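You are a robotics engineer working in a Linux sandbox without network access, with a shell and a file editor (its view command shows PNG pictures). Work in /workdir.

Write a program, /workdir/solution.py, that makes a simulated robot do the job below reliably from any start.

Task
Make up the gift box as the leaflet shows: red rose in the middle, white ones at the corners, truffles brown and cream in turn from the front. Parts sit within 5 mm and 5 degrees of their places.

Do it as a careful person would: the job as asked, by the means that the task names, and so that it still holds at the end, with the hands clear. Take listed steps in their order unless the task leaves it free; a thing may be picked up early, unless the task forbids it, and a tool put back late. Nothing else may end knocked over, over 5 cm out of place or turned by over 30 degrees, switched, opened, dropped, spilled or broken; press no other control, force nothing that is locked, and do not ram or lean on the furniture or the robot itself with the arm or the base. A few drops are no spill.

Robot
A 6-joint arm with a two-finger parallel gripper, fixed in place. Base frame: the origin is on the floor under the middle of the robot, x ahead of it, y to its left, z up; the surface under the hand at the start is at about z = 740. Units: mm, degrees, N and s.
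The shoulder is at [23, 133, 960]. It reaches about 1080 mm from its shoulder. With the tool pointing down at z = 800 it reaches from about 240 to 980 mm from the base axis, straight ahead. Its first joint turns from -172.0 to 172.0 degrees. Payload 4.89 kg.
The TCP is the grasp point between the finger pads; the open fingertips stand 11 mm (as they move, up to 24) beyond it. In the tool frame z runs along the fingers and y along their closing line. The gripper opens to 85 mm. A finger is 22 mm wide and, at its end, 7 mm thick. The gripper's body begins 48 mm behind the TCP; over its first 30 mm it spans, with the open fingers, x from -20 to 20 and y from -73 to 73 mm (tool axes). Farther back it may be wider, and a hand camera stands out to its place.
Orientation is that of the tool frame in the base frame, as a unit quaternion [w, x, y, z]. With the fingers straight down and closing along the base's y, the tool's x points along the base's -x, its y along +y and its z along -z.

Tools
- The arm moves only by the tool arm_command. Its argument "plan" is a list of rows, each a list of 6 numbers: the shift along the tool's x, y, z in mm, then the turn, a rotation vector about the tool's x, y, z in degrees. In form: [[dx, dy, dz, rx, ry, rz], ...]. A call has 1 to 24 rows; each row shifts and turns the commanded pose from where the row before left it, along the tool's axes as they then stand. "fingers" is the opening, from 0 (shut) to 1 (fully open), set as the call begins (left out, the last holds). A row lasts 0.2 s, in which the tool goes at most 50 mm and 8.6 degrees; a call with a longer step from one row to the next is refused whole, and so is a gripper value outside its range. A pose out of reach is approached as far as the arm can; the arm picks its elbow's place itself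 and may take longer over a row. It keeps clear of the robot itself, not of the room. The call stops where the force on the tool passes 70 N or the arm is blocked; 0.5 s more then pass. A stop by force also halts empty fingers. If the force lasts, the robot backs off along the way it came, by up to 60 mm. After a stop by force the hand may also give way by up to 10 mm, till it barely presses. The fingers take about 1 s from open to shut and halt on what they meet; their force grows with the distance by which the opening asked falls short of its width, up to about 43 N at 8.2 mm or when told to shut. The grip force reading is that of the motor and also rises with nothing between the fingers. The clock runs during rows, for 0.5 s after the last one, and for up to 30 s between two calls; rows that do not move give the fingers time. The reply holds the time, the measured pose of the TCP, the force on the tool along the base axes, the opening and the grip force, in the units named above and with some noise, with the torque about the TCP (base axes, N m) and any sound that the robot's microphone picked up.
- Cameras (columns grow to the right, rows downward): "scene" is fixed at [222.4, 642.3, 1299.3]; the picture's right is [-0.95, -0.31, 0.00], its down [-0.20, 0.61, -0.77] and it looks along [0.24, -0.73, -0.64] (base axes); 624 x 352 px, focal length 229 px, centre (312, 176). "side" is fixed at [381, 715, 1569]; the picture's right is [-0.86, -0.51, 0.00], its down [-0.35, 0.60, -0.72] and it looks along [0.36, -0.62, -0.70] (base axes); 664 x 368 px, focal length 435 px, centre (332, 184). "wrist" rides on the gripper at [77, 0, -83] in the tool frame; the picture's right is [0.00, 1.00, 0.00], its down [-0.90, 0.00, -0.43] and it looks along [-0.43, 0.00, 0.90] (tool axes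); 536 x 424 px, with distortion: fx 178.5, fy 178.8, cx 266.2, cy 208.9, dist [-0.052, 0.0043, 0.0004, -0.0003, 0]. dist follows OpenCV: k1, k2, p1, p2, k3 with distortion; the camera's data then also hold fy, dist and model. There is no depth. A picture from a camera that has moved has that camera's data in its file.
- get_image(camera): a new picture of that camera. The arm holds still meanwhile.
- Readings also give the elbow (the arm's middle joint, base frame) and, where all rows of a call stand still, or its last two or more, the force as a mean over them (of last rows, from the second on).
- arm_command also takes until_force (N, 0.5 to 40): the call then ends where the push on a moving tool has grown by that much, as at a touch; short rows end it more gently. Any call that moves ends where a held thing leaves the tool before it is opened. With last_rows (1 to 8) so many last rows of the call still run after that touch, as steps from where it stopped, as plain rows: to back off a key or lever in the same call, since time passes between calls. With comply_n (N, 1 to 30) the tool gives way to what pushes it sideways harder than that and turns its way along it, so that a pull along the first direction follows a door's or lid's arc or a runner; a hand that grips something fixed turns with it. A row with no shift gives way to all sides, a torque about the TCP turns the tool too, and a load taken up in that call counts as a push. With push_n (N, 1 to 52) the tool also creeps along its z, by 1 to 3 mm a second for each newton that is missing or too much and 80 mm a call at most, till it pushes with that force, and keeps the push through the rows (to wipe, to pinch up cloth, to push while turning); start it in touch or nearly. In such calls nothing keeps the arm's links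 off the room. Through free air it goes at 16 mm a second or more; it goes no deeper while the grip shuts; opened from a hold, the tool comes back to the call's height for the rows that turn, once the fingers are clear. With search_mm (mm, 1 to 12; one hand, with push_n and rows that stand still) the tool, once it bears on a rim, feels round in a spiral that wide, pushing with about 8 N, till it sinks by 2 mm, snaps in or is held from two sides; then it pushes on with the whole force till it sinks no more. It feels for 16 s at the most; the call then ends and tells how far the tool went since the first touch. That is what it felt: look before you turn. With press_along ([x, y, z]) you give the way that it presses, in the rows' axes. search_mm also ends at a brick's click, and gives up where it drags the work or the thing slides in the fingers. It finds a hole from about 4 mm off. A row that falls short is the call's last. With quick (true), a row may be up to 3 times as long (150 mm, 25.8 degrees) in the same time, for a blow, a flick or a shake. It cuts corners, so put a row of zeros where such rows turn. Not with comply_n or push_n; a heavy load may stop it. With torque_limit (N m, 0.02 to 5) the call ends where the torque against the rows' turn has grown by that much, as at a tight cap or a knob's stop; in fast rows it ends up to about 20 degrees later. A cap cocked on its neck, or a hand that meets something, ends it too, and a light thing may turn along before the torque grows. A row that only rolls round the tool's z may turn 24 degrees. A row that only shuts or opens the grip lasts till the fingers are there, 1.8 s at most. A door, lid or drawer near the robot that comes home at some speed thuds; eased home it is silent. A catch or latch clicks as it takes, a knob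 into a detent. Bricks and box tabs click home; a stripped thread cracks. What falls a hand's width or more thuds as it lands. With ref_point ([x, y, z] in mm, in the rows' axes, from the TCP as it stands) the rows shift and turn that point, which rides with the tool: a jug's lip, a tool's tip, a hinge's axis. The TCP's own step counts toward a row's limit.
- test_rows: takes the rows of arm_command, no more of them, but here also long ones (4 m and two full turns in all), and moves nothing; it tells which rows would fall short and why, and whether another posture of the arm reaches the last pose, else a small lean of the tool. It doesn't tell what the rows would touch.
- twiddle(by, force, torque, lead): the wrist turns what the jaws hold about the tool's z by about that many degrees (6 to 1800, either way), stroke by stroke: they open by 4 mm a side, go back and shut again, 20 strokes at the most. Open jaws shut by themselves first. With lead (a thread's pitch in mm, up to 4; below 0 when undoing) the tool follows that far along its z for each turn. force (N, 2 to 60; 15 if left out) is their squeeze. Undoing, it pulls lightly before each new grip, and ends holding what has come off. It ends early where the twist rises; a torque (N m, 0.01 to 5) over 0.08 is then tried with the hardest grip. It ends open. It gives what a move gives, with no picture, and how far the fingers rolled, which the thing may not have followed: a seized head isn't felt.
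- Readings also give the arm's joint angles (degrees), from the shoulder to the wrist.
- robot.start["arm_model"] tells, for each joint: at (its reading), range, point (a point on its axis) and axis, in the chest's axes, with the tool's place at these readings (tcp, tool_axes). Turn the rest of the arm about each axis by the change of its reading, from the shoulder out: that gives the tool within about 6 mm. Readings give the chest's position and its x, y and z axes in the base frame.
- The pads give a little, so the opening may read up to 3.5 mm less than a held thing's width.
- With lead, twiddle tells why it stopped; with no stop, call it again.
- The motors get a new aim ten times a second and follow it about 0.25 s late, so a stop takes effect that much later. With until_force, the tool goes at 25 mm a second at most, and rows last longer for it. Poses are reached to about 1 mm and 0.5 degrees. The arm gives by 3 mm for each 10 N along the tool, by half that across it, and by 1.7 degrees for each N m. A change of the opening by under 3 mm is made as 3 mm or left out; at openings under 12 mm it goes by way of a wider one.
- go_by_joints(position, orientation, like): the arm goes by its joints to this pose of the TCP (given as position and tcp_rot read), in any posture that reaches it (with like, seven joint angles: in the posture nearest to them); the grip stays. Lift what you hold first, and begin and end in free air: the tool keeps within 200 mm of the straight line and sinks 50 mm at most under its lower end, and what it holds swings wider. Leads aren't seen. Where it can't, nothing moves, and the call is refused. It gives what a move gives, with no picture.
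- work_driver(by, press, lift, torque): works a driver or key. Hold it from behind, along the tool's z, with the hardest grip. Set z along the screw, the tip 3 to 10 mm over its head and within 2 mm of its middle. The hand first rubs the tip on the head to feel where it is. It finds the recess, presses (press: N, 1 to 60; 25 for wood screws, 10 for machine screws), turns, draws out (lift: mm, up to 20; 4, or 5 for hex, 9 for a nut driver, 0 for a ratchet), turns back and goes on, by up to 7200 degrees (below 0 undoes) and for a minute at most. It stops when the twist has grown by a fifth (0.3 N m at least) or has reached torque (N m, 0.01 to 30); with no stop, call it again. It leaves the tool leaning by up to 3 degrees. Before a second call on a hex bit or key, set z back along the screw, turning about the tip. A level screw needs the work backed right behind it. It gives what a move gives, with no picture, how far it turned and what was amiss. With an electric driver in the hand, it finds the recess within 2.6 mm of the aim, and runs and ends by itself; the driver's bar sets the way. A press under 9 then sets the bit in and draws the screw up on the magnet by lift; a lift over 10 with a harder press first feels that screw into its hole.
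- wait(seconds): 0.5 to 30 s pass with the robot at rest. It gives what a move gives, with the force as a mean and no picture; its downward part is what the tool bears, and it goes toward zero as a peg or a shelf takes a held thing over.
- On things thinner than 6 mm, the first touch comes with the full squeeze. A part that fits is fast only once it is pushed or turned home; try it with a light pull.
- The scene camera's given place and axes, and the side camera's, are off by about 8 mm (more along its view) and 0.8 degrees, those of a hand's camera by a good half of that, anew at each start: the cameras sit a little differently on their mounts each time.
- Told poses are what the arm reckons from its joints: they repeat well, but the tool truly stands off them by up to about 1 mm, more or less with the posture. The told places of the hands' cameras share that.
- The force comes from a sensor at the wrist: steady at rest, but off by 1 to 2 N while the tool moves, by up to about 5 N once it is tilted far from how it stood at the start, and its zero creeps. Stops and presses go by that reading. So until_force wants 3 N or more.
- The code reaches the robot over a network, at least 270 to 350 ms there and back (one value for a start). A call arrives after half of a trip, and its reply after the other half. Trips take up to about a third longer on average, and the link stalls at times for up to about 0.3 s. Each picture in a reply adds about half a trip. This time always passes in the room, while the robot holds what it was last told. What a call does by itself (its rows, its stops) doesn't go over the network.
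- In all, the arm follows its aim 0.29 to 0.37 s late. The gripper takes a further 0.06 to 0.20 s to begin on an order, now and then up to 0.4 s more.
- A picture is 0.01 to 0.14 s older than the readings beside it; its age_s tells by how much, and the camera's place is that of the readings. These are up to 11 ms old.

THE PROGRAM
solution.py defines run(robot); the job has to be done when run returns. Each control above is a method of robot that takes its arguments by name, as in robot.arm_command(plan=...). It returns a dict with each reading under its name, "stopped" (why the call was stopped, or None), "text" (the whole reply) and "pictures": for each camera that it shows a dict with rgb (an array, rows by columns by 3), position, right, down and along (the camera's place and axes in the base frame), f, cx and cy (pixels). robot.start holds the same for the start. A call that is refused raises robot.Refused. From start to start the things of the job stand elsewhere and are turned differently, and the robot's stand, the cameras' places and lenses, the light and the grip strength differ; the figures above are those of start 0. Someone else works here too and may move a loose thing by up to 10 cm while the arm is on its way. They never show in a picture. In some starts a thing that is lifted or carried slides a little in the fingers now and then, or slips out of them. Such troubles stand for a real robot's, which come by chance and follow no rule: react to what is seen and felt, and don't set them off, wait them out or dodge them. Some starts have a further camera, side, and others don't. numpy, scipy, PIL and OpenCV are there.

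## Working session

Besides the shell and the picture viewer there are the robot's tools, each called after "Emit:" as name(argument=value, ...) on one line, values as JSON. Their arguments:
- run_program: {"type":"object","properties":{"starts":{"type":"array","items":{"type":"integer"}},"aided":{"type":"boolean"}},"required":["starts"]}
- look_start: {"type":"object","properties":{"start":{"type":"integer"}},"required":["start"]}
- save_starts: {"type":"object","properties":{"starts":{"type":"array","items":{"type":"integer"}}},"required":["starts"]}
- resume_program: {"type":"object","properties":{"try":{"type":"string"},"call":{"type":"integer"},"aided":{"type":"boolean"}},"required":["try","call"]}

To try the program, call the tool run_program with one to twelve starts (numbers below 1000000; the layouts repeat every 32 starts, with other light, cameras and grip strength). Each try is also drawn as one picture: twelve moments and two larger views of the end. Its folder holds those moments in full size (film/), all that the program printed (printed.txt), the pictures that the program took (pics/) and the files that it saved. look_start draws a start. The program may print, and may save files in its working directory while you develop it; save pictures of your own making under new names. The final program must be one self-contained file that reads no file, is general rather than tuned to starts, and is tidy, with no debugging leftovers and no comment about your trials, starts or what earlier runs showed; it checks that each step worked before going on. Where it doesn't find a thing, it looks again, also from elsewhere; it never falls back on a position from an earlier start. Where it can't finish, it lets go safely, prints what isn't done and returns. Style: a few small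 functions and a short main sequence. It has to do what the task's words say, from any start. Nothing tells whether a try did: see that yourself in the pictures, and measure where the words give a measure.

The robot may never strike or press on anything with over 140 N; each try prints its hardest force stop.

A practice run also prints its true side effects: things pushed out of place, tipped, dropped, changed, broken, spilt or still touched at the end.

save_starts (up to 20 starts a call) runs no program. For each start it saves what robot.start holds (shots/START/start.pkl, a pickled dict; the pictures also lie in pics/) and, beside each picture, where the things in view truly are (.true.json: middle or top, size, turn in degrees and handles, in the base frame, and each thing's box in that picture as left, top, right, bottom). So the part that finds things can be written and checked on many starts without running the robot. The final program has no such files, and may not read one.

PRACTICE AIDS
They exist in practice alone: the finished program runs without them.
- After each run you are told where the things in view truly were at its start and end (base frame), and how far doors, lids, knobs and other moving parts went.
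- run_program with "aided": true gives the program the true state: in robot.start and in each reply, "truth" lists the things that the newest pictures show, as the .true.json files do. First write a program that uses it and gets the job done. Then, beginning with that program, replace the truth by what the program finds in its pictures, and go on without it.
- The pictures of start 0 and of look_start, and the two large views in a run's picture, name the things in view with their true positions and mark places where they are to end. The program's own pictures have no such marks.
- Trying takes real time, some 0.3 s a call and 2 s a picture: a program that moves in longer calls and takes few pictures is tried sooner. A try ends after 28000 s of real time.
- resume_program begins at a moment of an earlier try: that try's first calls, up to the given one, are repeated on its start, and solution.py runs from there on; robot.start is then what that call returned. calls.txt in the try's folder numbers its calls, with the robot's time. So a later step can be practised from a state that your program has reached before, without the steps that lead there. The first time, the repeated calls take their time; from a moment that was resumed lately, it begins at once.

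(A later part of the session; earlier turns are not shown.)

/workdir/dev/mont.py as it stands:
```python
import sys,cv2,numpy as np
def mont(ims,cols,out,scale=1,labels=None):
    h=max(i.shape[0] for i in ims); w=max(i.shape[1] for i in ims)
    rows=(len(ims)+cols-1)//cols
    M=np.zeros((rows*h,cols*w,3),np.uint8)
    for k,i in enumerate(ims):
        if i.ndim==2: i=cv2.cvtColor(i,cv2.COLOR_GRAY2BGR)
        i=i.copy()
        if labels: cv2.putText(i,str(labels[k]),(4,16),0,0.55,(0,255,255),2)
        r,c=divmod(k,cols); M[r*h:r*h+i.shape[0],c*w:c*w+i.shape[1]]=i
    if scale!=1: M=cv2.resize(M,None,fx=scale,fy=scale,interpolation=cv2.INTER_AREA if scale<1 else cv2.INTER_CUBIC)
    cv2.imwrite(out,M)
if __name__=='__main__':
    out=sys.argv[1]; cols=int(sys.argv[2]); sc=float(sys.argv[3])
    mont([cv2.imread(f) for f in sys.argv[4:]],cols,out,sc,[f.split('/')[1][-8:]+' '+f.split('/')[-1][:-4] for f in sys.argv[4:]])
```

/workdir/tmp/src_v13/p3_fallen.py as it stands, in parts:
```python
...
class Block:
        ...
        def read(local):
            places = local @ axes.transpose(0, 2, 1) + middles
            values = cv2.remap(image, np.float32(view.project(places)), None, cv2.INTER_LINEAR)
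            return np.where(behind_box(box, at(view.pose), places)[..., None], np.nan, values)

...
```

Emit:
run_program(starts=[381,382,383,384,385,386,387,388,389,390], aided=false)

```text
start 381: the program ran to its end; ended at 1189 s after 584 calls; force stops 0; side effects: none; picture: runs/100_start381/film.png
truly, at the start (base frame, mm): wooden gift box middle [826.0, -19.0, 770.0], turned -89.0 degrees; plywood divider middle [651.0, -28.0, 771.0], turned -9.0 degrees; plastic liner middle [705.0, -273.0, 758.0], turned -82.0 degrees; foam bar middle [1016.0, -434.0, 762.0], turned -120.0 degrees; foam bar middle [1005.0, -234.0, 762.0], turned 4.0 degrees; foam bar middle [847.0, -437.0, 762.0], turned 0.0 degrees; short rose middle [802.0, 341.0, 795.0], turned -80.0 degrees; short rose middle [876.0, 357.0, 795.0], turned -40.0 degrees; short rose middle [754.0, 180.0, 795.0], turned 0.0 degrees; short rose middle [826.0, 194.0, 795.0], turned 40.0 degrees; short rose middle [904.0, 205.0, 795.0], turned 80.0 degrees; short rose middle [724.0, 328.0, 795.0], turned 120.0 degrees; short rose middle [887.0, 280.0, 795.0], turned 160.0 degrees; short rose middle [739.0, 253.0, 795.0], turned -160.0 degrees; short rose middle [814.0, 266.0, 795.0], turned -120.0 degrees; truffle insert middle [677.0, -490.0, 765.0], turned -8.0 degrees
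truly, at the end (base frame, mm): wooden gift box middle [826.0, -19.0, 770.0], turned -89.0 degrees; plywood divider middle [827.0, -74.0, 773.0], turned -89.0 degrees; plastic liner middle [825.0, 21.0, 766.0], turned -88.0 degrees; foam bar middle [825.0, 21.0, 774.0], turned -88.0 degrees; foam bar middle [880.0, 24.0, 774.0], turned -89.0 degrees; foam bar middle [768.0, 19.0, 774.0], turned 92.0 degrees; short rose middle [768.0, 75.0, 801.0], turned -29.0 degrees; short rose middle [769.0, 18.0, 801.0], turned -41.0 degrees; short rose middle [878.0, 79.0, 801.0], turned -25.0 degrees; short rose middle [824.0, -34.0, 801.0], turned -39.0 degrees; short rose middle [825.0, 20.0, 801.0], turned 140.0 degrees; short rose middle [825.0, 75.0, 801.0], turned 142.0 degrees; short rose middle [770.0, -38.0, 801.0], turned 150.0 degrees; short rose middle [880.0, 23.0, 801.0], turned 139.0 degrees; short rose middle [882.0, -34.0, 801.0], turned 151.0 degrees; truffle insert middle [828.0, -114.0, 773.0], turned -89.0 degrees
The gift box is made up.

start 382: the program ran to its end; ended at 1090 s after 512 calls; force stops 0; side effects: none; picture: runs/100_start382/film.png
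truly, at the start (base frame, mm): wooden gift box middle [684.0, -297.0, 770.0], turned -135.0 degrees; plywood divider middle [501.0, -239.0, 771.0], turned -69.0 degrees; plastic liner middle [397.0, -421.0, 758.0], turned -134.0 degrees; foam bar middle [596.0, -495.0, 762.0], turned -50.0 degrees; foam bar middle [568.0, -647.0, 762.0], turned 122.0 degrees; foam bar middle [484.0, -774.0, 762.0], turned -169.0 degrees; short rose middle [939.0, -43.0, 795.0], turned -150.0 degrees; short rose middle [979.0, -107.0, 795.0], turned -110.0 degrees; short rose middle [772.0, -52.0, 795.0], turned -70.0 degrees; short rose middle [809.0, -116.0, 795.0], turned -30.0 degrees; short rose middle [846.0, -186.0, 795.0], turned 10.0 degrees; short rose middle [900.0, 26.0, 795.0], turned 50.0 degrees; short rose middle [911.0, -144.0, 795.0], turned 90.0 degrees; short rose middle [835.0, -14.0, 795.0], turned 130.0 degrees; short rose middle [873.0, -80.0, 795.0], turned 170.0 degrees; truffle insert middle [216.0, -568.0, 765.0], turned -40.0 degrees
truly, at the end (base frame, mm): wooden gift box middle [684.0, -297.0, 770.0], turned -135.0 degrees; plywood divider middle [646.0, -337.0, 773.0], turned -135.0 degrees; plastic liner middle [712.0, -269.0, 766.0], turned -135.0 degrees; foam bar middle [672.0, -232.0, 774.0], turned -135.0 degrees; foam bar middle [751.0, -310.0, 774.0], turned 45.0 degrees; foam bar middle [710.0, -270.0, 774.0], turned -135.0 degrees; short rose middle [632.0, -273.0, 801.0], turned 103.0 degrees; short rose middle [671.0, -232.0, 801.0], turned -89.0 degrees; short rose middle [791.0, -270.0, 801.0], turned -70.0 degrees; short rose middle [750.0, -308.0, 801.0], turned -86.0 degrees; short rose middle [708.0, -269.0, 801.0], turned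 -87.0 degrees; short rose middle [670.0, -312.0, 801.0], turned 96.0 degrees; short rose middle [710.0, -192.0, 801.0], turned 107.0 degrees; short rose middle [749.0, -231.0, 801.0], turned 94.0 degrees; short rose middle [711.0, -349.0, 801.0], turned 105.0 degrees; truffle insert middle [618.0, -366.0, 773.0], turned -135.0 degrees
The gift box is made up.

start 383: the program ran to its end; ended at 1030 s after 486 calls; force stops 0; side effects: none; picture: runs/100_start383/film.png
truly, at the start (base frame, mm): wooden gift box middle [755.0, 115.0, 770.0], turned -87.0 degrees; plywood divider middle [602.0, 37.0, 771.0], turned -12.0 degrees; plastic liner middle [653.0, -157.0, 758.0], turned -92.0 degrees; foam bar middle [879.0, -101.0, 762.0], turned 8.0 degrees; foam bar middle [913.0, -187.0, 762.0], turned 4.0 degrees; foam bar middle [869.0, -365.0, 762.0], turned 30.0 degrees; short rose middle [791.0, 471.0, 795.0], turned -94.0 degrees; short rose middle [867.0, 468.0, 795.0], turned -54.0 degrees; short rose middle [706.0, 326.0, 795.0], turned -14.0 degrees; short rose middle [779.0, 322.0, 795.0], turned 26.0 degrees; short rose middle [857.0, 314.0, 795.0], turned 66.0 degrees; short rose middle [712.0, 476.0, 795.0], turned 106.0 degrees; short rose middle [859.0, 391.0, 795.0], turned 146.0 degrees; short rose middle [709.0, 400.0, 795.0], turned -174.0 degrees; short rose middle [785.0, 395.0, 795.0], turned -134.0 degrees; truffle insert middle [645.0, -364.0, 765.0], turned -23.0 degrees
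truly, at the end (base frame, mm): wooden gift box middle [755.0, 115.0, 770.0], turned -87.0 degrees; plywood divider middle [758.0, 59.0, 773.0], turned -86.0 degrees; plastic liner middle [752.0, 154.0, 766.0], turned -87.0 degrees; foam bar middle [696.0, 150.0, 774.0], turned -87.0 degrees; foam bar middle [809.0, 156.0, 774.0], turned 93.0 degrees; foam bar middle [754.0, 153.0, 774.0], turned 93.0 degrees; short rose middle [692.0, 207.0, 801.0], turned -28.0 degrees; short rose middle [695.0, 149.0, 801.0], turned -44.0 degrees; short rose middle [805.0, 213.0, 801.0], turned -23.0 degrees; short rose middle [750.0, 208.0, 801.0], turned -37.0 degrees; short rose middle [755.0, 155.0, 801.0], turned 141.0 degrees; short rose middle [757.0, 96.0, 801.0], turned 142.0 degrees; short rose middle [699.0, 93.0, 801.0], turned 155.0 degrees; short rose middle [809.0, 155.0, 801.0], turned 142.0 degrees; short rose middle [811.0, 100.0, 801.0], turned 152.0 degrees; truffle insert middle [761.0, 19.0, 773.0], turned -87.0 degrees
The gift box is made up.

start 384: the program ran to its end; ended at 1066 s after 499 calls; force stops 0; side effects: none; picture: runs/100_start384/film.png
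truly, at the start (base frame, mm): wooden gift box middle [757.0, 39.0, 770.0], turned -90.0 degrees; plywood divider middle [603.0, 87.0, 771.0], turned 14.0 degrees; plastic liner middle [646.0, -205.0, 758.0], turned -91.0 degrees; foam bar middle [849.0, -140.0, 762.0], turned -1.0 degrees; foam bar middle [906.0, -274.0, 762.0], turned -30.0 degrees; foam bar middle [881.0, -438.0, 762.0], turned -51.0 degrees; short rose middle [760.0, 441.0, 795.0], turned -70.0 degrees; short rose middle [831.0, 469.0, 795.0], turned -30.0 degrees; short rose middle [740.0, 274.0, 795.0], turned 10.0 degrees; short rose middle [810.0, 300.0, 795.0], turned 50.0 degrees; short rose middle [884.0, 324.0, 795.0], turned 90.0 degrees; short rose middle [686.0, 414.0, 795.0], turned 130.0 degrees; short rose middle [855.0, 395.0, 795.0], turned 170.0 degrees; short rose middle [714.0, 343.0, 795.0], turned -150.0 degrees; short rose middle [785.0, 369.0, 795.0], turned -110.0 degrees; truffle insert middle [640.0, -478.0, 765.0], turned 133.0 degrees
truly, at the end (base frame, mm): wooden gift box middle [757.0, 38.0, 770.0], turned -90.0 degrees; plywood divider middle [757.0, -19.0, 773.0], turned 90.0 degrees; plastic liner middle [757.0, 78.0, 766.0], turned -90.0 degrees; foam bar middle [701.0, 77.0, 774.0], turned 90.0 degrees; foam bar middle [813.0, 77.0, 774.0], turned -91.0 degrees; foam bar middle [756.0, 77.0, 774.0], turned -90.0 degrees; short rose middle [702.0, 133.0, 801.0], turned -31.0 degrees; short rose middle [701.0, 76.0, 801.0], turned -43.0 degrees; short rose middle [815.0, 134.0, 801.0], turned -29.0 degrees; short rose middle [753.0, 22.0, 801.0], turned -42.0 degrees; short rose middle [758.0, 77.0, 801.0], turned 143.0 degrees; short rose middle [757.0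, 132.0, 801.0], turned 139.0 degrees; short rose middle [701.0, 20.0, 801.0], turned 148.0 degrees; short rose middle [813.0, 76.0, 801.0], turned 138.0 degrees; short rose middle [811.0, 21.0, 801.0], turned 148.0 degrees; truffle insert middle [757.0, -57.0, 773.0], turned -90.0 degrees
The gift box is made up.

start 385: the program ran to its end; ended at 1068 s after 502 calls; force stops 0; side effects: none; picture: runs/100_start385/film.png
truly, at the start (base frame, mm): wooden gift box middle [732.0, -60.0, 770.0], turned -86.0 degrees; plywood divider middle [574.0, -88.0, 771.0], turned 1.0 degrees; plastic liner middle [577.0, -341.0, 758.0], turned -89.0 degrees; foam bar middle [802.0, -267.0, 762.0], turned -5.0 degrees; foam bar middle [862.0, -372.0, 762.0], turned -21.0 degrees; foam bar middle [824.0, -526.0, 762.0], turned -17.0 degrees; short rose middle [745.0, 352.0, 795.0], turned -79.0 degrees; short rose middle [819.0, 368.0, 795.0], turned -39.0 degrees; short rose middle [698.0, 190.0, 795.0], turned 1.0 degrees; short rose middle [771.0, 204.0, 795.0], turned 41.0 degrees; short rose middle [848.0, 216.0, 795.0], turned 81.0 degrees; short rose middle [667.0, 337.0, 795.0], turned 121.0 degrees; short rose middle [831.0, 291.0, 795.0], turned 161.0 degrees; short rose middle [683.0, 262.0, 795.0], turned -159.0 degrees; short rose middle [758.0, 276.0, 795.0], turned -119.0 degrees; truffle insert middle [592.0, -579.0, 765.0], turned 166.0 degrees
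truly, at the end (base frame, mm): wooden gift box middle [732.0, -60.0, 770.0], turned -86.0 degrees; plywood divider middle [736.0, -117.0, 773.0], turned 94.0 degrees; plastic liner middle [731.0, -21.0, 766.0], turned -86.0 degrees; foam bar middle [675.0, -27.0, 774.0], turned 95.0 degrees; foam bar middle [787.0, -18.0, 774.0], turned -86.0 degrees; foam bar middle [730.0, -21.0, 774.0], turned 95.0 degrees; short rose middle [671.0, 30.0, 801.0], turned -27.0 degrees; short rose middle [673.0, -27.0, 801.0], turned -36.0 degrees; short rose middle [782.0, 40.0, 801.0], turned -22.0 degrees; short rose middle [733.0, -77.0, 801.0], turned -37.0 degrees; short rose middle [731.0, -20.0, 801.0], turned 145.0 degrees; short rose middle [726.0, 33.0, 801.0], turned 144.0 degrees; short rose middle [679.0, -83.0, 801.0], turned 151.0 degrees; short rose middle [788.0, -19.0, 801.0], turned 144.0 degrees; short rose middle [790.0, -74.0, 801.0], turned 155.0 degrees; truffle insert middle [740.0, -155.0, 773.0], turned -86.0 degrees
The gift box is made up.

start 386: the program ran to its end; ended at 1082 s after 498 calls; force stops 0; side effects: none; picture: runs/100_start386/film.png
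truly, at the start (base frame, mm): wooden gift box middle [770.0, 48.0, 770.0], turned -91.0 degrees; plywood divider middle [614.0, 51.0, 771.0], turned 9.0 degrees; plastic liner middle [658.0, -242.0, 758.0], turned -89.0 degrees; foam bar middle [850.0, -155.0, 762.0], turned 0.0 degrees; foam bar middle [857.0, -246.0, 762.0], turned -2.0 degrees; foam bar middle [1016.0, -376.0, 762.0], turned 122.0 degrees; short rose middle [775.0, 394.0, 795.0], turned -85.0 degrees; short rose middle [850.0, 403.0, 795.0], turned -45.0 degrees; short rose middle [713.0, 237.0, 795.0], turned -5.0 degrees; short rose middle [787.0, 244.0, 795.0], turned 35.0 degrees; short rose middle [865.0, 249.0, 795.0], turned 75.0 degrees; short rose middle [696.0, 386.0, 795.0], turned 115.0 degrees; short rose middle [855.0, 325.0, 795.0], turned 155.0 degrees; short rose middle [705.0, 310.0, 795.0], turned -165.0 degrees; short rose middle [781.0, 317.0, 795.0], turned -125.0 degrees; truffle insert middle [743.0, -457.0, 765.0], turned -98.0 degrees
truly, at the end (base frame, mm): wooden gift box middle [770.0, 48.0, 770.0], turned -91.0 degrees; plywood divider middle [768.0, -9.0, 773.0], turned 89.0 degrees; plastic liner middle [771.0, 88.0, 766.0], turned -91.0 degrees; foam bar middle [715.0, 89.0, 774.0], turned -91.0 degrees; foam bar middle [827.0, 86.0, 774.0], turned 89.0 degrees; foam bar middle [771.0, 87.0, 774.0], turned 90.0 degrees; short rose middle [716.0, 146.0, 801.0], turned -33.0 degrees; short rose middle [716.0, 88.0, 801.0], turned -42.0 degrees; short rose middle [829.0, 144.0, 801.0], turned -28.0 degrees; short rose middle [772.0, 31.0, 801.0], turned -43.0 degrees; short rose middle [772.0, 88.0, 801.0], turned 131.0 degrees; short rose middle [771.0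, 142.0, 801.0], turned 139.0 degrees; short rose middle [715.0, 31.0, 801.0], turned 146.0 degrees; short rose middle [828.0, 84.0, 801.0], turned 137.0 degrees; short rose middle [825.0, 30.0, 801.0], turned 149.0 degrees; truffle insert middle [769.0, -48.0, 773.0], turned -91.0 degrees
The gift box is made up.

start 387: the program ran to its end; ended at 1168 s after 539 calls; force stops 0; side effects: none; picture: runs/100_start387/film.png
truly, at the start (base frame, mm): wooden gift box middle [694.0, -20.0, 770.0], turned -92.0 degrees; plywood divider middle [551.0, 16.0, 771.0], turned -14.0 degrees; plastic liner middle [585.0, -277.0, 758.0], turned -95.0 degrees; foam bar middle [789.0, -213.0, 762.0], turned 0.0 degrees; foam bar middle [839.0, -351.0, 762.0], turned -4.0 degrees; foam bar middle [841.0, -542.0, 762.0], turned -118.0 degrees; short rose middle [722.0, 345.0, 795.0], turned -90.0 degrees; short rose middle [798.0, 347.0, 795.0], turned -50.0 degrees; short rose middle [645.0, 196.0, 795.0], turned -10.0 degrees; short rose middle [719.0, 196.0, 795.0], turned 30.0 degrees; short rose middle [798.0, 192.0, 795.0], turned 70.0 degrees; short rose middle [643.0, 346.0, 795.0], turned 110.0 degrees; short rose middle [795.0, 270.0, 795.0], turned 150.0 degrees; short rose middle [645.0, 270.0, 795.0], turned -170.0 degrees; short rose middle [721.0, 269.0, 795.0], turned -130.0 degrees; truffle insert middle [603.0, -578.0, 765.0], turned -90.0 degrees
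truly, at the end (base frame, mm): wooden gift box middle [694.0, -20.0, 770.0], turned -92.0 degrees; plywood divider middle [693.0, -76.0, 773.0], turned -91.0 degrees; plastic liner middle [694.0, 20.0, 766.0], turned -92.0 degrees; foam bar middle [639.0, 21.0, 774.0], turned -91.0 degrees; foam bar middle [749.0, 19.0, 774.0], turned 89.0 degrees; foam bar middle [694.0, 20.0, 774.0], turned -92.0 degrees; short rose middle [640.0, 78.0, 801.0], turned -33.0 degrees; short rose middle [637.0, 21.0, 801.0], turned -43.0 degrees; short rose middle [752.0, 75.0, 801.0], turned -29.0 degrees; short rose middle [691.0, -35.0, 801.0], turned -42.0 degrees; short rose middle [695.0, 21.0, 801.0], turned 136.0 degrees; short rose middle [696.0, 75.0, 801.0], turned 140.0 degrees; short rose middle [638.0, -37.0, 801.0], turned 146.0 degrees; short rose middle [749.0, 19.0, 801.0], turned 138.0 degrees; short rose middle [747.0, -38.0, 801.0], turned 148.0 degrees; truffle insert middle [692.0, -115.0, 773.0], turned -91.0 degrees
The gift box is made up.

start 388: the program ran to its end; ended at 1159 s after 564 calls; force stops 0; side effects: none; picture: runs/100_start388/film.png
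truly, at the start (base frame, mm): wooden gift box middle [831.0, 43.0, 770.0], turned -93.0 degrees; plywood divider middle [663.0, -9.0, 771.0], turned -18.0 degrees; plastic liner middle [701.0, -211.0, 758.0], turned -79.0 degrees; foam bar middle [875.0, -209.0, 762.0], turned 101.0 degrees; foam bar middle [821.0, -439.0, 762.0], turned -3.0 degrees; foam bar middle [974.0, -345.0, 762.0], turned -1.0 degrees; short rose middle [801.0, 387.0, 795.0], turned -92.0 degrees; short rose middle [877.0, 386.0, 795.0], turned -52.0 degrees; short rose middle [720.0, 239.0, 795.0], turned -12.0 degrees; short rose middle [794.0, 237.0, 795.0], turned 28.0 degrees; short rose middle [872.0, 232.0, 795.0], turned 68.0 degrees; short rose middle [722.0, 390.0, 795.0], turned 108.0 degrees; short rose middle [871.0, 309.0, 795.0], turned 148.0 degrees; short rose middle [721.0, 313.0, 795.0], turned -172.0 degrees; short rose middle [797.0, 310.0, 795.0], turned -132.0 degrees; truffle insert middle [702.0, -355.0, 765.0], turned -90.0 degrees
truly, at the end (base frame, mm): wooden gift box middle [831.0, 43.0, 770.0], turned -93.0 degrees; plywood divider middle [829.0, -13.0, 773.0], turned -93.0 degrees; plastic liner middle [834.0, 82.0, 766.0], turned -93.0 degrees; foam bar middle [778.0, 85.0, 774.0], turned 87.0 degrees; foam bar middle [889.0, 79.0, 774.0], turned 86.0 degrees; foam bar middle [834.0, 82.0, 774.0], turned 86.0 degrees; short rose middle [782.0, 142.0, 801.0], turned -33.0 degrees; short rose middle [778.0, 84.0, 801.0], turned -47.0 degrees; short rose middle [894.0, 135.0, 801.0], turned -30.0 degrees; short rose middle [831.0, 26.0, 801.0], turned -45.0 degrees; short rose middle [836.0, 82.0, 801.0], turned 131.0 degrees; short rose middle [839.0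, 136.0, 801.0], turned 134.0 degrees; short rose middle [775.0, 28.0, 801.0], turned 145.0 degrees; short rose middle [889.0, 77.0, 801.0], turned 133.0 degrees; short rose middle [887.0, 23.0, 801.0], turned 144.0 degrees; truffle insert middle [825.0, -51.0, 773.0], turned -94.0 degrees
The gift box is made up.

start 389: the program ran to its end; ended at 1076 s after 527 calls; force stops 0; side effects: none; picture: runs/100_start389/film.png
truly, at the start (base frame, mm): wooden gift box middle [778.0, -74.0, 770.0], turned -98.0 degrees; plywood divider middle [591.0, -156.0, 771.0], turned 0.0 degrees; plastic liner middle [633.0, -374.0, 758.0], turned -87.0 degrees; foam bar middle [869.0, -294.0, 762.0], turned -13.0 degrees; foam bar middle [874.0, -419.0, 762.0], turned 1.0 degrees; foam bar middle [769.0, -618.0, 762.0], turned -91.0 degrees; short rose middle [787.0, 285.0, 795.0], turned -79.0 degrees; short rose middle [861.0, 301.0, 795.0], turned -39.0 degrees; short rose middle [742.0, 123.0, 795.0], turned 1.0 degrees; short rose middle [814.0, 137.0, 795.0], turned 41.0 degrees; short rose middle [892.0, 150.0, 795.0], turned 81.0 degrees; short rose middle [710.0, 269.0, 795.0], turned 121.0 degrees; short rose middle [874.0, 225.0, 795.0], turned 161.0 degrees; short rose middle [726.0, 195.0, 795.0], turned -159.0 degrees; short rose middle [801.0, 209.0, 795.0], turned -119.0 degrees; truffle insert middle [628.0, -538.0, 765.0], turned 82.0 degrees
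truly, at the end (base frame, mm): wooden gift box middle [778.0, -74.0, 770.0], turned -98.0 degrees; plywood divider middle [770.0, -129.0, 773.0], turned 82.0 degrees; plastic liner middle [783.0, -36.0, 766.0], turned -98.0 degrees; foam bar middle [727.0, -29.0, 774.0], turned -98.0 degrees; foam bar middle [838.0, -44.0, 774.0], turned 82.0 degrees; foam bar middle [783.0, -37.0, 774.0], turned -98.0 degrees; short rose middle [735.0, 27.0, 801.0], turned -40.0 degrees; short rose middle [725.0, -27.0, 801.0], turned -48.0 degrees; short rose middle [847.0, 12.0, 801.0], turned -34.0 degrees; short rose middle [775.0, -94.0, 801.0], turned -49.0 degrees; short rose middle [785.0, -37.0, 801.0], turned 133.0 degrees; short rose middle [793.0, 18.0, 801.0], turned 132.0 degrees; short rose middle [718.0, -84.0, 801.0], turned 140.0 degrees; short rose middle [839.0, -43.0, 801.0], turned 131.0 degrees; short rose middle [829.0, -100.0, 801.0], turned 141.0 degrees; truffle insert middle [765.0, -168.0, 773.0], turned -98.0 degrees
The gift box is made up.

start 390: the program ran to its end; ended at 1116 s after 530 calls; force stops 0; side effects: none; picture: runs/100_start390/film.png
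truly, at the start (base frame, mm): wooden gift box middle [707.0, -51.0, 770.0], turned -88.0 degrees; plywood divider middle [539.0, -98.0, 771.0], turned -6.0 degrees; plastic liner middle [584.0, -305.0, 758.0], turned -85.0 degrees; foam bar middle [810.0, -242.0, 762.0], turned -3.0 degrees; foam bar middle [821.0, -352.0, 762.0], turned -13.0 degrees; foam bar middle [782.0, -547.0, 762.0], turned -157.0 degrees; short rose middle [714.0, 297.0, 795.0], turned -97.0 degrees; short rose middle [789.0, 290.0, 795.0], turned -57.0 degrees; short rose middle [621.0, 157.0, 795.0], turned -17.0 degrees; short rose middle [695.0, 149.0, 795.0], turned 23.0 degrees; short rose middle [773.0, 137.0, 795.0], turned 63.0 degrees; short rose middle [636.0, 306.0, 795.0], turned 103.0 degrees; short rose middle [778.0, 214.0, 795.0], turned 143.0 degrees; short rose middle [629.0, 230.0, 795.0], turned -177.0 degrees; short rose middle [704.0, 221.0, 795.0], turned -137.0 degrees; truffle insert middle [600.0, -568.0, 765.0], turned -153.0 degrees
truly, at the end (base frame, mm): wooden gift box middle [708.0, -51.0, 770.0], turned -88.0 degrees; plywood divider middle [711.0, -107.0, 773.0], turned -88.0 degrees; plastic liner middle [706.0, -12.0, 766.0], turned -88.0 degrees; foam bar middle [650.0, -15.0, 774.0], turned -88.0 degrees; foam bar middle [762.0, -9.0, 774.0], turned 92.0 degrees; foam bar middle [705.0, -13.0, 774.0], turned -88.0 degrees; short rose middle [764.0, -66.0, 801.0], turned 152.0 degrees; short rose middle [705.0, -68.0, 801.0], turned -35.0 degrees; short rose middle [653.0, -70.0, 801.0], turned -26.0 degrees; short rose middle [701.0, 42.0, 801.0], turned -39.0 degrees; short rose middle [703.0, -14.0, 801.0], turned -38.0 degrees; short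 rose middle [650.0, -16.0, 801.0], turned 140.0 degrees; short rose middle [648.0, 40.0, 801.0], turned 152.0 degrees; short rose middle [763.0, -10.0, 801.0], turned 141.0 degrees; short rose middle [760.0, 45.0, 801.0], turned 151.0 degrees; truffle insert middle [712.0, -146.0, 773.0], turned -87.0 degrees
The gift box is made up.
```

```bash
cd /workdir; cmp solution.py tmp/final_v13.py && echo same; cat tmp/chk091.py; echo ------; cat tmp/top091.py; ls runs | tail -12
```

```text
same
import sys; sys.path.insert(0,'dev')
from lib import *
from mont import mont
import json
D={
349:"826 -19 -89|828 -75 -89|826 20 -89|824 19 -89|880 20 91|770 17 91|828 -114 -89|770 74 770 17 880 78 824 -36 826 19 824 73 771 -40 881 20 880 -36",
350:"684 -297 -135|644 -336 -135|712 -269 -135|672 -230 -135|752 -309 45|711 -270 -135|617 -364 -135|631 -270 672 -231 792 -270 751 -306 710 -270 672 -312 711 -191 750 -231 711 -349",
351:"755 115 -87|759 58 -86|752 153 -87|695 150 -87|809 155 93|754 153 93|761 20 -87|692 207 696 150 807 211 750 211 756 152 757 96 699 94 810 154 812 98",
352:"757 39 -90|757 -18 90|758 77 -90|702 76 90|815 77 -90|757 76 -90|758 -56 -90|703 132 700 76 815 134 755 21 757 76 757 133 701 19 816 75 815 20",
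353:"732 -60 -86|735 -115 94|730 -20 -86|673 -25 94|785 -17 -86|729 -22 94|738 -155 -86|670 31 674 -25 781 40 734 -77 731 -22 726 32 677 -82 785 -17 788 -74",
354:"770 48 -91|769 -9 89|769 89 -90|770 87 90|713 90 90|826 88 90|768 -47 -91|714 147 713 89 827 144 769 31 773 87 772 142 712 33 826 87 827 31",
355:"694 -20 -92|692 -76 -92|694 19 -92|638 20 -92|750 17 88|693 18 -91|691 -115 -91|641 77 636 21 753 73 693 -38 696 18 695 72 635 -36 750 16 748 -40",
356:"831 43 -94|829 -13 -94|834 82 -93|778 85 86|890 79 87|832 82 86|826 -52 -94|781 142 776 85 894 135 827 28 834 83 836 137 773 28 891 77 886 22",
357:"778 -75 -98|770 -130 82|783 -36 -98|727 -28 -98|838 -45 82|783 -37 -98|764 -168 -99|736 28 727 -29 847 11 774 -91 785 -38 791 17 719 -85 838 -44 829 -101",
358:"707 -51 -88|710 -107 -88|706 -11 -88|650 -14 -88|762 -10 92|705 -12 -88|712 -146 -87|763 -67 648 -13 651 -69 706 -66 705 -12 706 42 648 41 762 -11 759 45",
359:"774 66 -102|763 11 -102|781 104 -102|727 114 -102|781 102 79|835 92 78|756 -28 -102|739 170 728 114 848 146 770 49 783 101 792 158 716 58 836 89 823 36",
360:"609 -519 -128|574 -563 -128|633 -488 -128|587 -454 52|677 -524 52|632 -489 -127|552 -594 -128|620 -409 587 -455 712 -479 597 -532 631 -490 667 -444 552 -500 676 -525 642 -569"}
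for s,t in D.items():
    v=[np.array(p.split(),float) for p in t.split('|')]; B=flat(*v[0][:2],740,v[0][2]); I=inv(B)
    loc=lambda p: carry(I,[p[0],p[1],740])[:2]
    grid=lambda p: np.array([-38.3,0])+56*np.round((p-[-38.3,0])/56)
    e=[norm(loc(v[1])-[56,0]),norm(loc(v[2])-[-38.3,0]),max(norm(loc(p)-grid(loc(p))) for p in v[3:6]),norm(loc(v[6])-[95,0])]
    R=[loc(p) for p in v[7].reshape(-1,2)]
    kinds=''.join('RPW'[int(np.count_nonzero(np.round((p-[-38.3,0])/56)))] for p in R)
    print(s,'div %.1f liner %.1f bars %.1f insert %.1f'%tuple(e),'roses %.1f'%max(norm(p-grid(p)) for p in R),'turn',max(abs((p[2]-v[0][2]+90)%180-90) for p in v[1:7]),'insert turn',v[6][2]-v[0][2],kinds,len({tuple(grid(p)) for p in R}))
------
import sys; sys.path.insert(0,'dev')
from lib import *
from mont import mont
import json,io,contextlib
with contextlib.redirect_stdout(io.StringIO()): exec(open('tmp/chk091.py').read())
ims=[];lab=[]
for s,t in D.items():
    b=np.array(t.split('|')[0].split(),float); B=flat(*b[:2],740,b[2])
    f=sorted(glob.glob(f'runs/091_start{s}/pics/*_wrist.png'),key=lambda f:int(f.split('/')[-1].split('_')[0]))[-1]
    c=json.load(open(f[:-4]+'.json')); c['rgb']=cv2.imread(f)[...,::-1].astype(np.float32); c['dist']=np.array(c['dist'])
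    v=View(c,np.eye(4),30,np.eye(4),1)
    # box frame here: x along the box's length (as the truth's turn), plane at the truffles' tops
    rgb,_,_=v.top_view(B@flat(z=60),160,.62); im=np.ascontiguousarray(rgb[::-1,:,::-1].clip(0,255).astype(np.uint8))[70:-70]
    ims.append(im); lab.append(s)
mont(ims,3,'tmp/a.png',1,lab)
098_start380
099_start364
100_start381
100_start382
100_start383
100_start384
100_start385
100_start386
100_start387
100_start388
100_start389
100_start390
```

```bash
cd /workdir; python3 - <<'E'
import re
t=open('tmp/chk091.py').read()
D='''D={
381:"826 -19 -89|827 -74 -89|825 21 -88|825 21 -88|880 24 -89|768 19 92|828 -114 -89|768 75 769 18 878 79 824 -34 825 20 825 75 770 -38 880 23 882 -34",
382:"684 -297 -135|646 -337 -135|712 -269 -135|672 -232 -135|751 -310 45|710 -270 -135|618 -366 -135|632 -273 671 -232 791 -270 750 -308 708 -269 670 -312 710 -192 749 -231 711 -349",
383:"755 115 -87|758 59 -86|752 154 -87|696 150 -87|809 156 93|754 153 93|761 19 -87|692 207 695 149 805 213 750 208 755 155 757 96 699 93 809 155 811 100",
384:"757 38 -90|757 -19 90|757 78 -90|701 77 90|813 77 -91|756 77 -90|757 -57 -90|702 133 701 76 815 134 753 22 758 77 757 132 701 20 813 76 811 21",
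385:"732 -60 -86|736 -117 94|731 -21 -86|675 -27 95|787 -18 -86|730 -21 95|740 -155 -86|671 30 673 -27 782 40 733 -77 731 -20 726 33 679 -83 788 -19 790 -74",
386:"770 48 -91|768 -9 89|771 88 -91|715 89 -91|827 86 89|771 87 90|769 -48 -91|716 146 716 88 829 144 772 31 772 88 771 142 715 31 828 84 825 30",
387:"694 -20 -92|693 -76 -91|694 20 -92|639 21 -91|749 19 89|694 20 -92|692 -115 -91|640 78 637 21 752 75 691 -35 695 21 696 75 638 -37 749 19 747 -38",
388:"831 43 -93|829 -13 -93|834 82 -93|778 85 87|889 79 86|834 82 86|825 -51 -94|782 142 778 84 894 135 831 26 836 82 839 136 775 28 889 77 887 23",
389:"778 -74 -98|770 -129 82|783 -36 -98|727 -29 -98|838 -44 82|783 -37 -98|765 -168 -98|735 27 725 -27 847 12 775 -94 785 -37 793 18 718 -84 839 -43 829 -100",
390:"708 -51 -88|711 -107 -88|706 -12 -88|650 -15 -88|762 -9 92|705 -13 -88|712 -146 -87|764 -66 705 -68 653 -70 701 42 703 -14 650 -16 648 40 763 -10 760 45"}
'''
a=t.index('D={'); b=t.index('for s,t in D')
open('tmp/chk100.py','w').write(t[:a]+D+t[b:])
open('tmp/top100.py','w').write(open('tmp/top091.py').read().replace('chk091','chk100').replace('091_start','100_start'))
E
python3 tmp/chk100.py; python3 tmp/top100.py; for s in 381 382 383 384 385 386 387 388 389 390; do echo -n "$s: "; cat runs/100_start$s/printed.txt; done
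```

```text
381 div 1.0 liner 1.7 bars 4.0 insert 0.3 roses 3.6 turn 1.0 insert turn 0.0 WPWPRPWPW 9
382 div 1.6 liner 1.3 bars 1.8 insert 2.2 roses 3.2 turn 0.0 insert turn 0.0 WPWPRPWPW 9
383 div 0.1 liner 1.2 bars 1.1 insert 1.5 roses 2.7 turn 1.0 insert turn 0.0 WPWPRPWPW 9
384 div 1.0 liner 1.7 bars 1.2 insert 0.0 roses 4.3 turn 1.0 insert turn 0.0 WPWPRPWPW 9
385 div 1.1 liner 1.9 bars 2.0 insert 1.4 roses 3.0 turn 1.0 insert turn 0.0 WPWPRPWPW 9
386 div 1.4 liner 1.7 bars 1.8 insert 1.2 roses 3.0 turn 1.0 insert turn 0.0 WPWPRPWPW 9
387 div 1.0 liner 2.2 bars 3.5 insert 1.3 roses 3.6 turn 1.0 insert turn 1.0 WPWPRPWPW 9
388 div 0.9 liner 1.2 bars 1.2 insert 1.3 roses 3.3 turn 1.0 insert turn -1.0 WPWPRPWPW 9
389 div 0.5 liner 0.3 bars 1.1 insert 0.2 roses 3.1 turn 0.0 insert turn 0.0 WPWPRPWPW 9
390 div 1.0 liner 1.0 bars 1.9 insert 0.7 roses 3.9 turn 1.0 insert turn 1.0 WPWPRPWPW 9
381: The gift box is made up.
382: The gift box is made up.
383: The gift box is made up.
384: The gift box is made up.
385: The gift box is made up.
386: The gift box is made up.
387: The gift box is made up.
388: The gift box is made up.
389: The gift box is made up.
390: The gift box is made up.
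```

View /workdir/tmp/a.png

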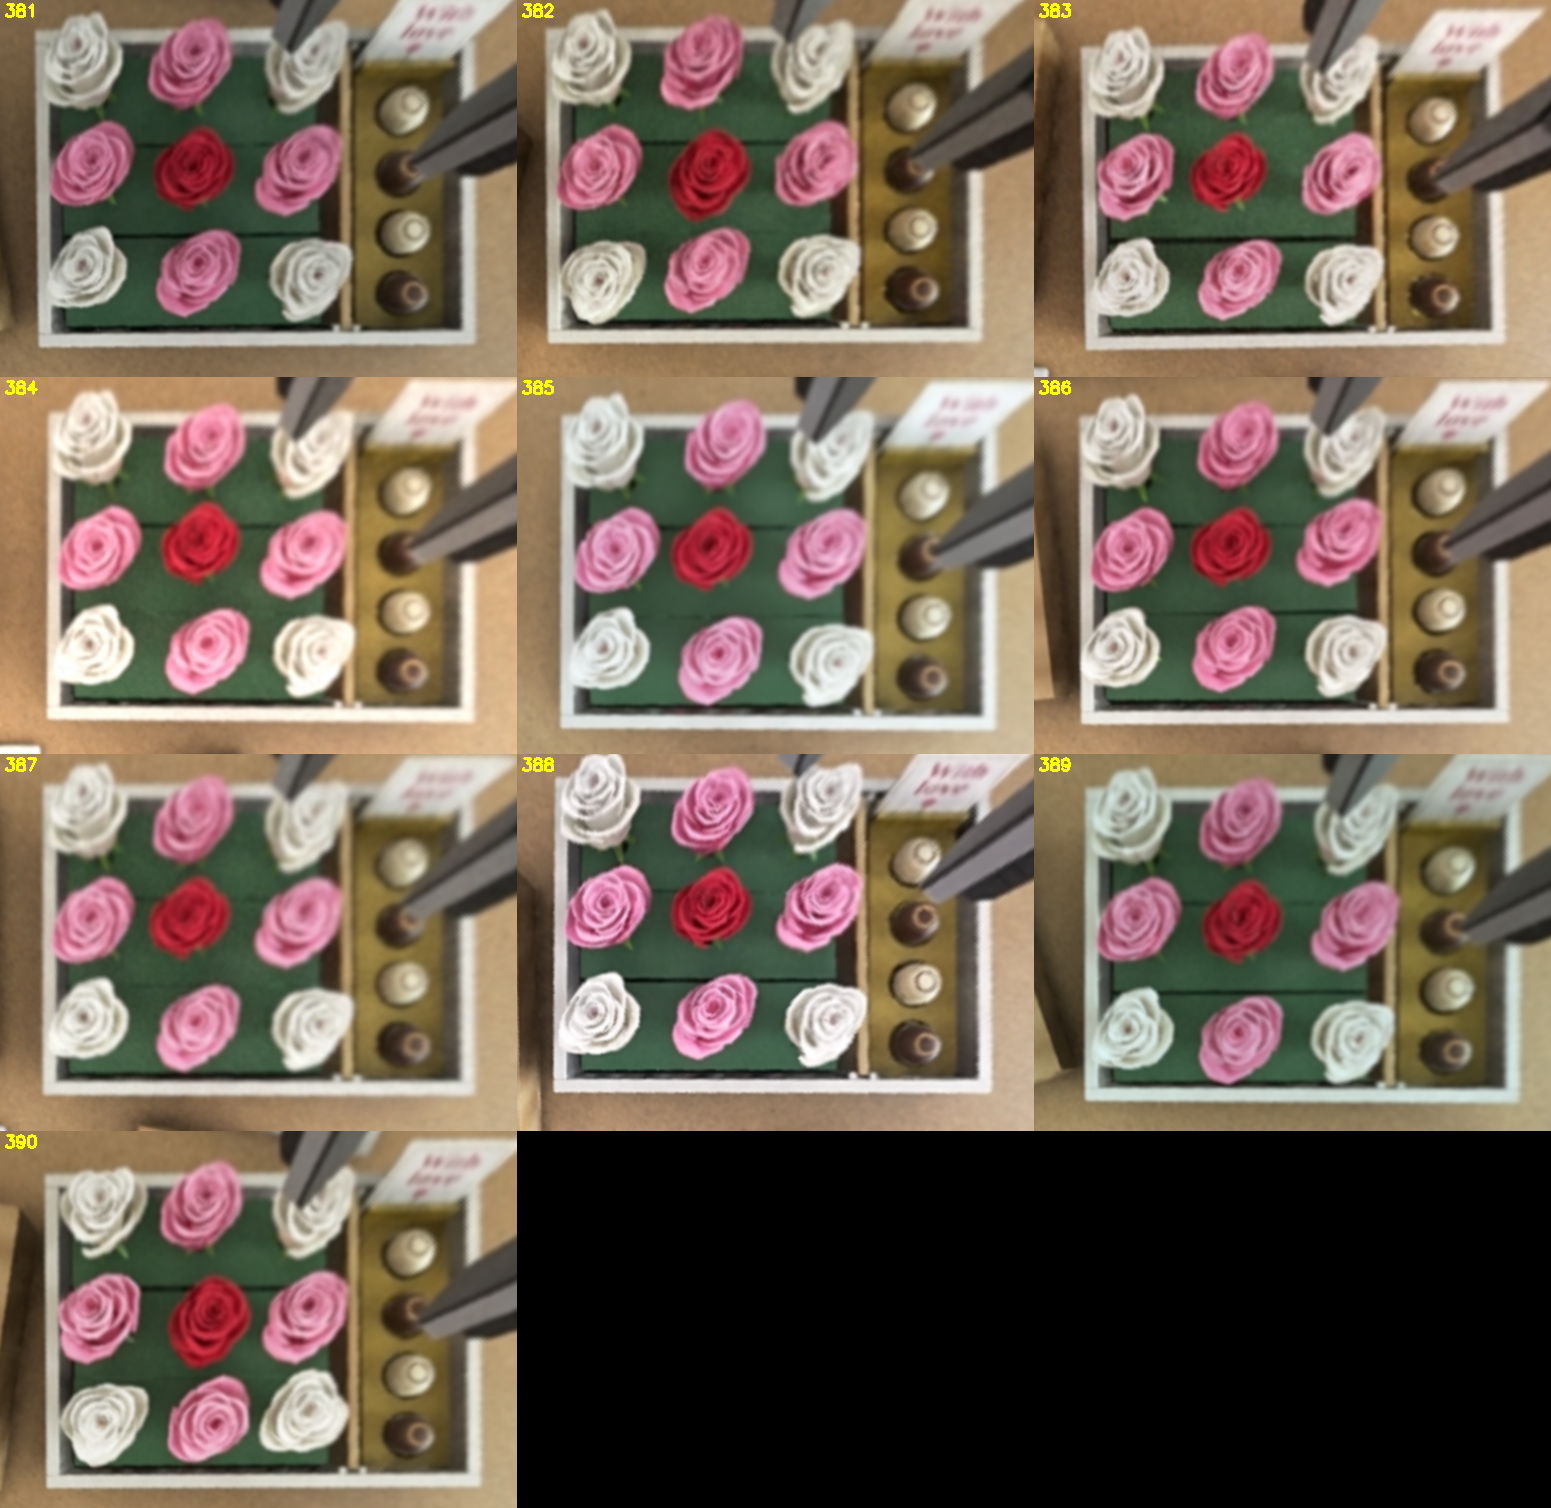

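```bash
cd /workdir; python3 -m py_compile solution.py && echo compiles; wc -l solution.py; grep -nE '^(import|from) ' solution.py; echo '--- file access / truth / trial remarks:'; grep -nEi '\bopen\(|imread|imwrite|pickle|np\.load|np\.save|truth|debug|trial|earlier run|start [0-9]' solution.py; echo '--- prints:'; grep -n 'print(' solution.py; echo; sed -n '/^def run/,$p' solution.py
```

```text
compiles
1455 solution.py
7:from dataclasses import dataclass, replace
8:from itertools import combinations, product
10:import cv2
11:import numpy as np
12:from scipy import ndimage
13:from scipy.spatial.distance import cdist
14:from scipy.spatial.transform import Rotation
--- file access / truth / trial remarks:
--- prints:
1423:                print(f'{part.name}: {trouble}')
1437:            print(f'While letting go, {trouble}.')
1450:        print(f'Stopped, because {trouble}. Not done:', ', '.join(part.name for part in job.parts))
1453:        print('Put in, but not seen to sit right:', ', '.join(unsure))
1455:        print('The gift box is made up.')

def run(robot):
    job, unsure = Job(robot), []
    try:
        job.bench.calibrate()
        job.bench.survey(job.parts)
        while job.todo:
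            if not job.install(job.todo[0]):
                unsure.append(job.todo[0].part.name)
            job.todo.pop(0)
    except (Trouble, robot.Refused) as trouble:
        print(f'Stopped, because {trouble}. Not done:', ', '.join(part.name for part in job.parts))
    job.let_go()
    if unsure:
        print('Put in, but not seen to sit right:', ', '.join(unsure))
    elif not job.todo:
        print('The gift box is made up.')
```

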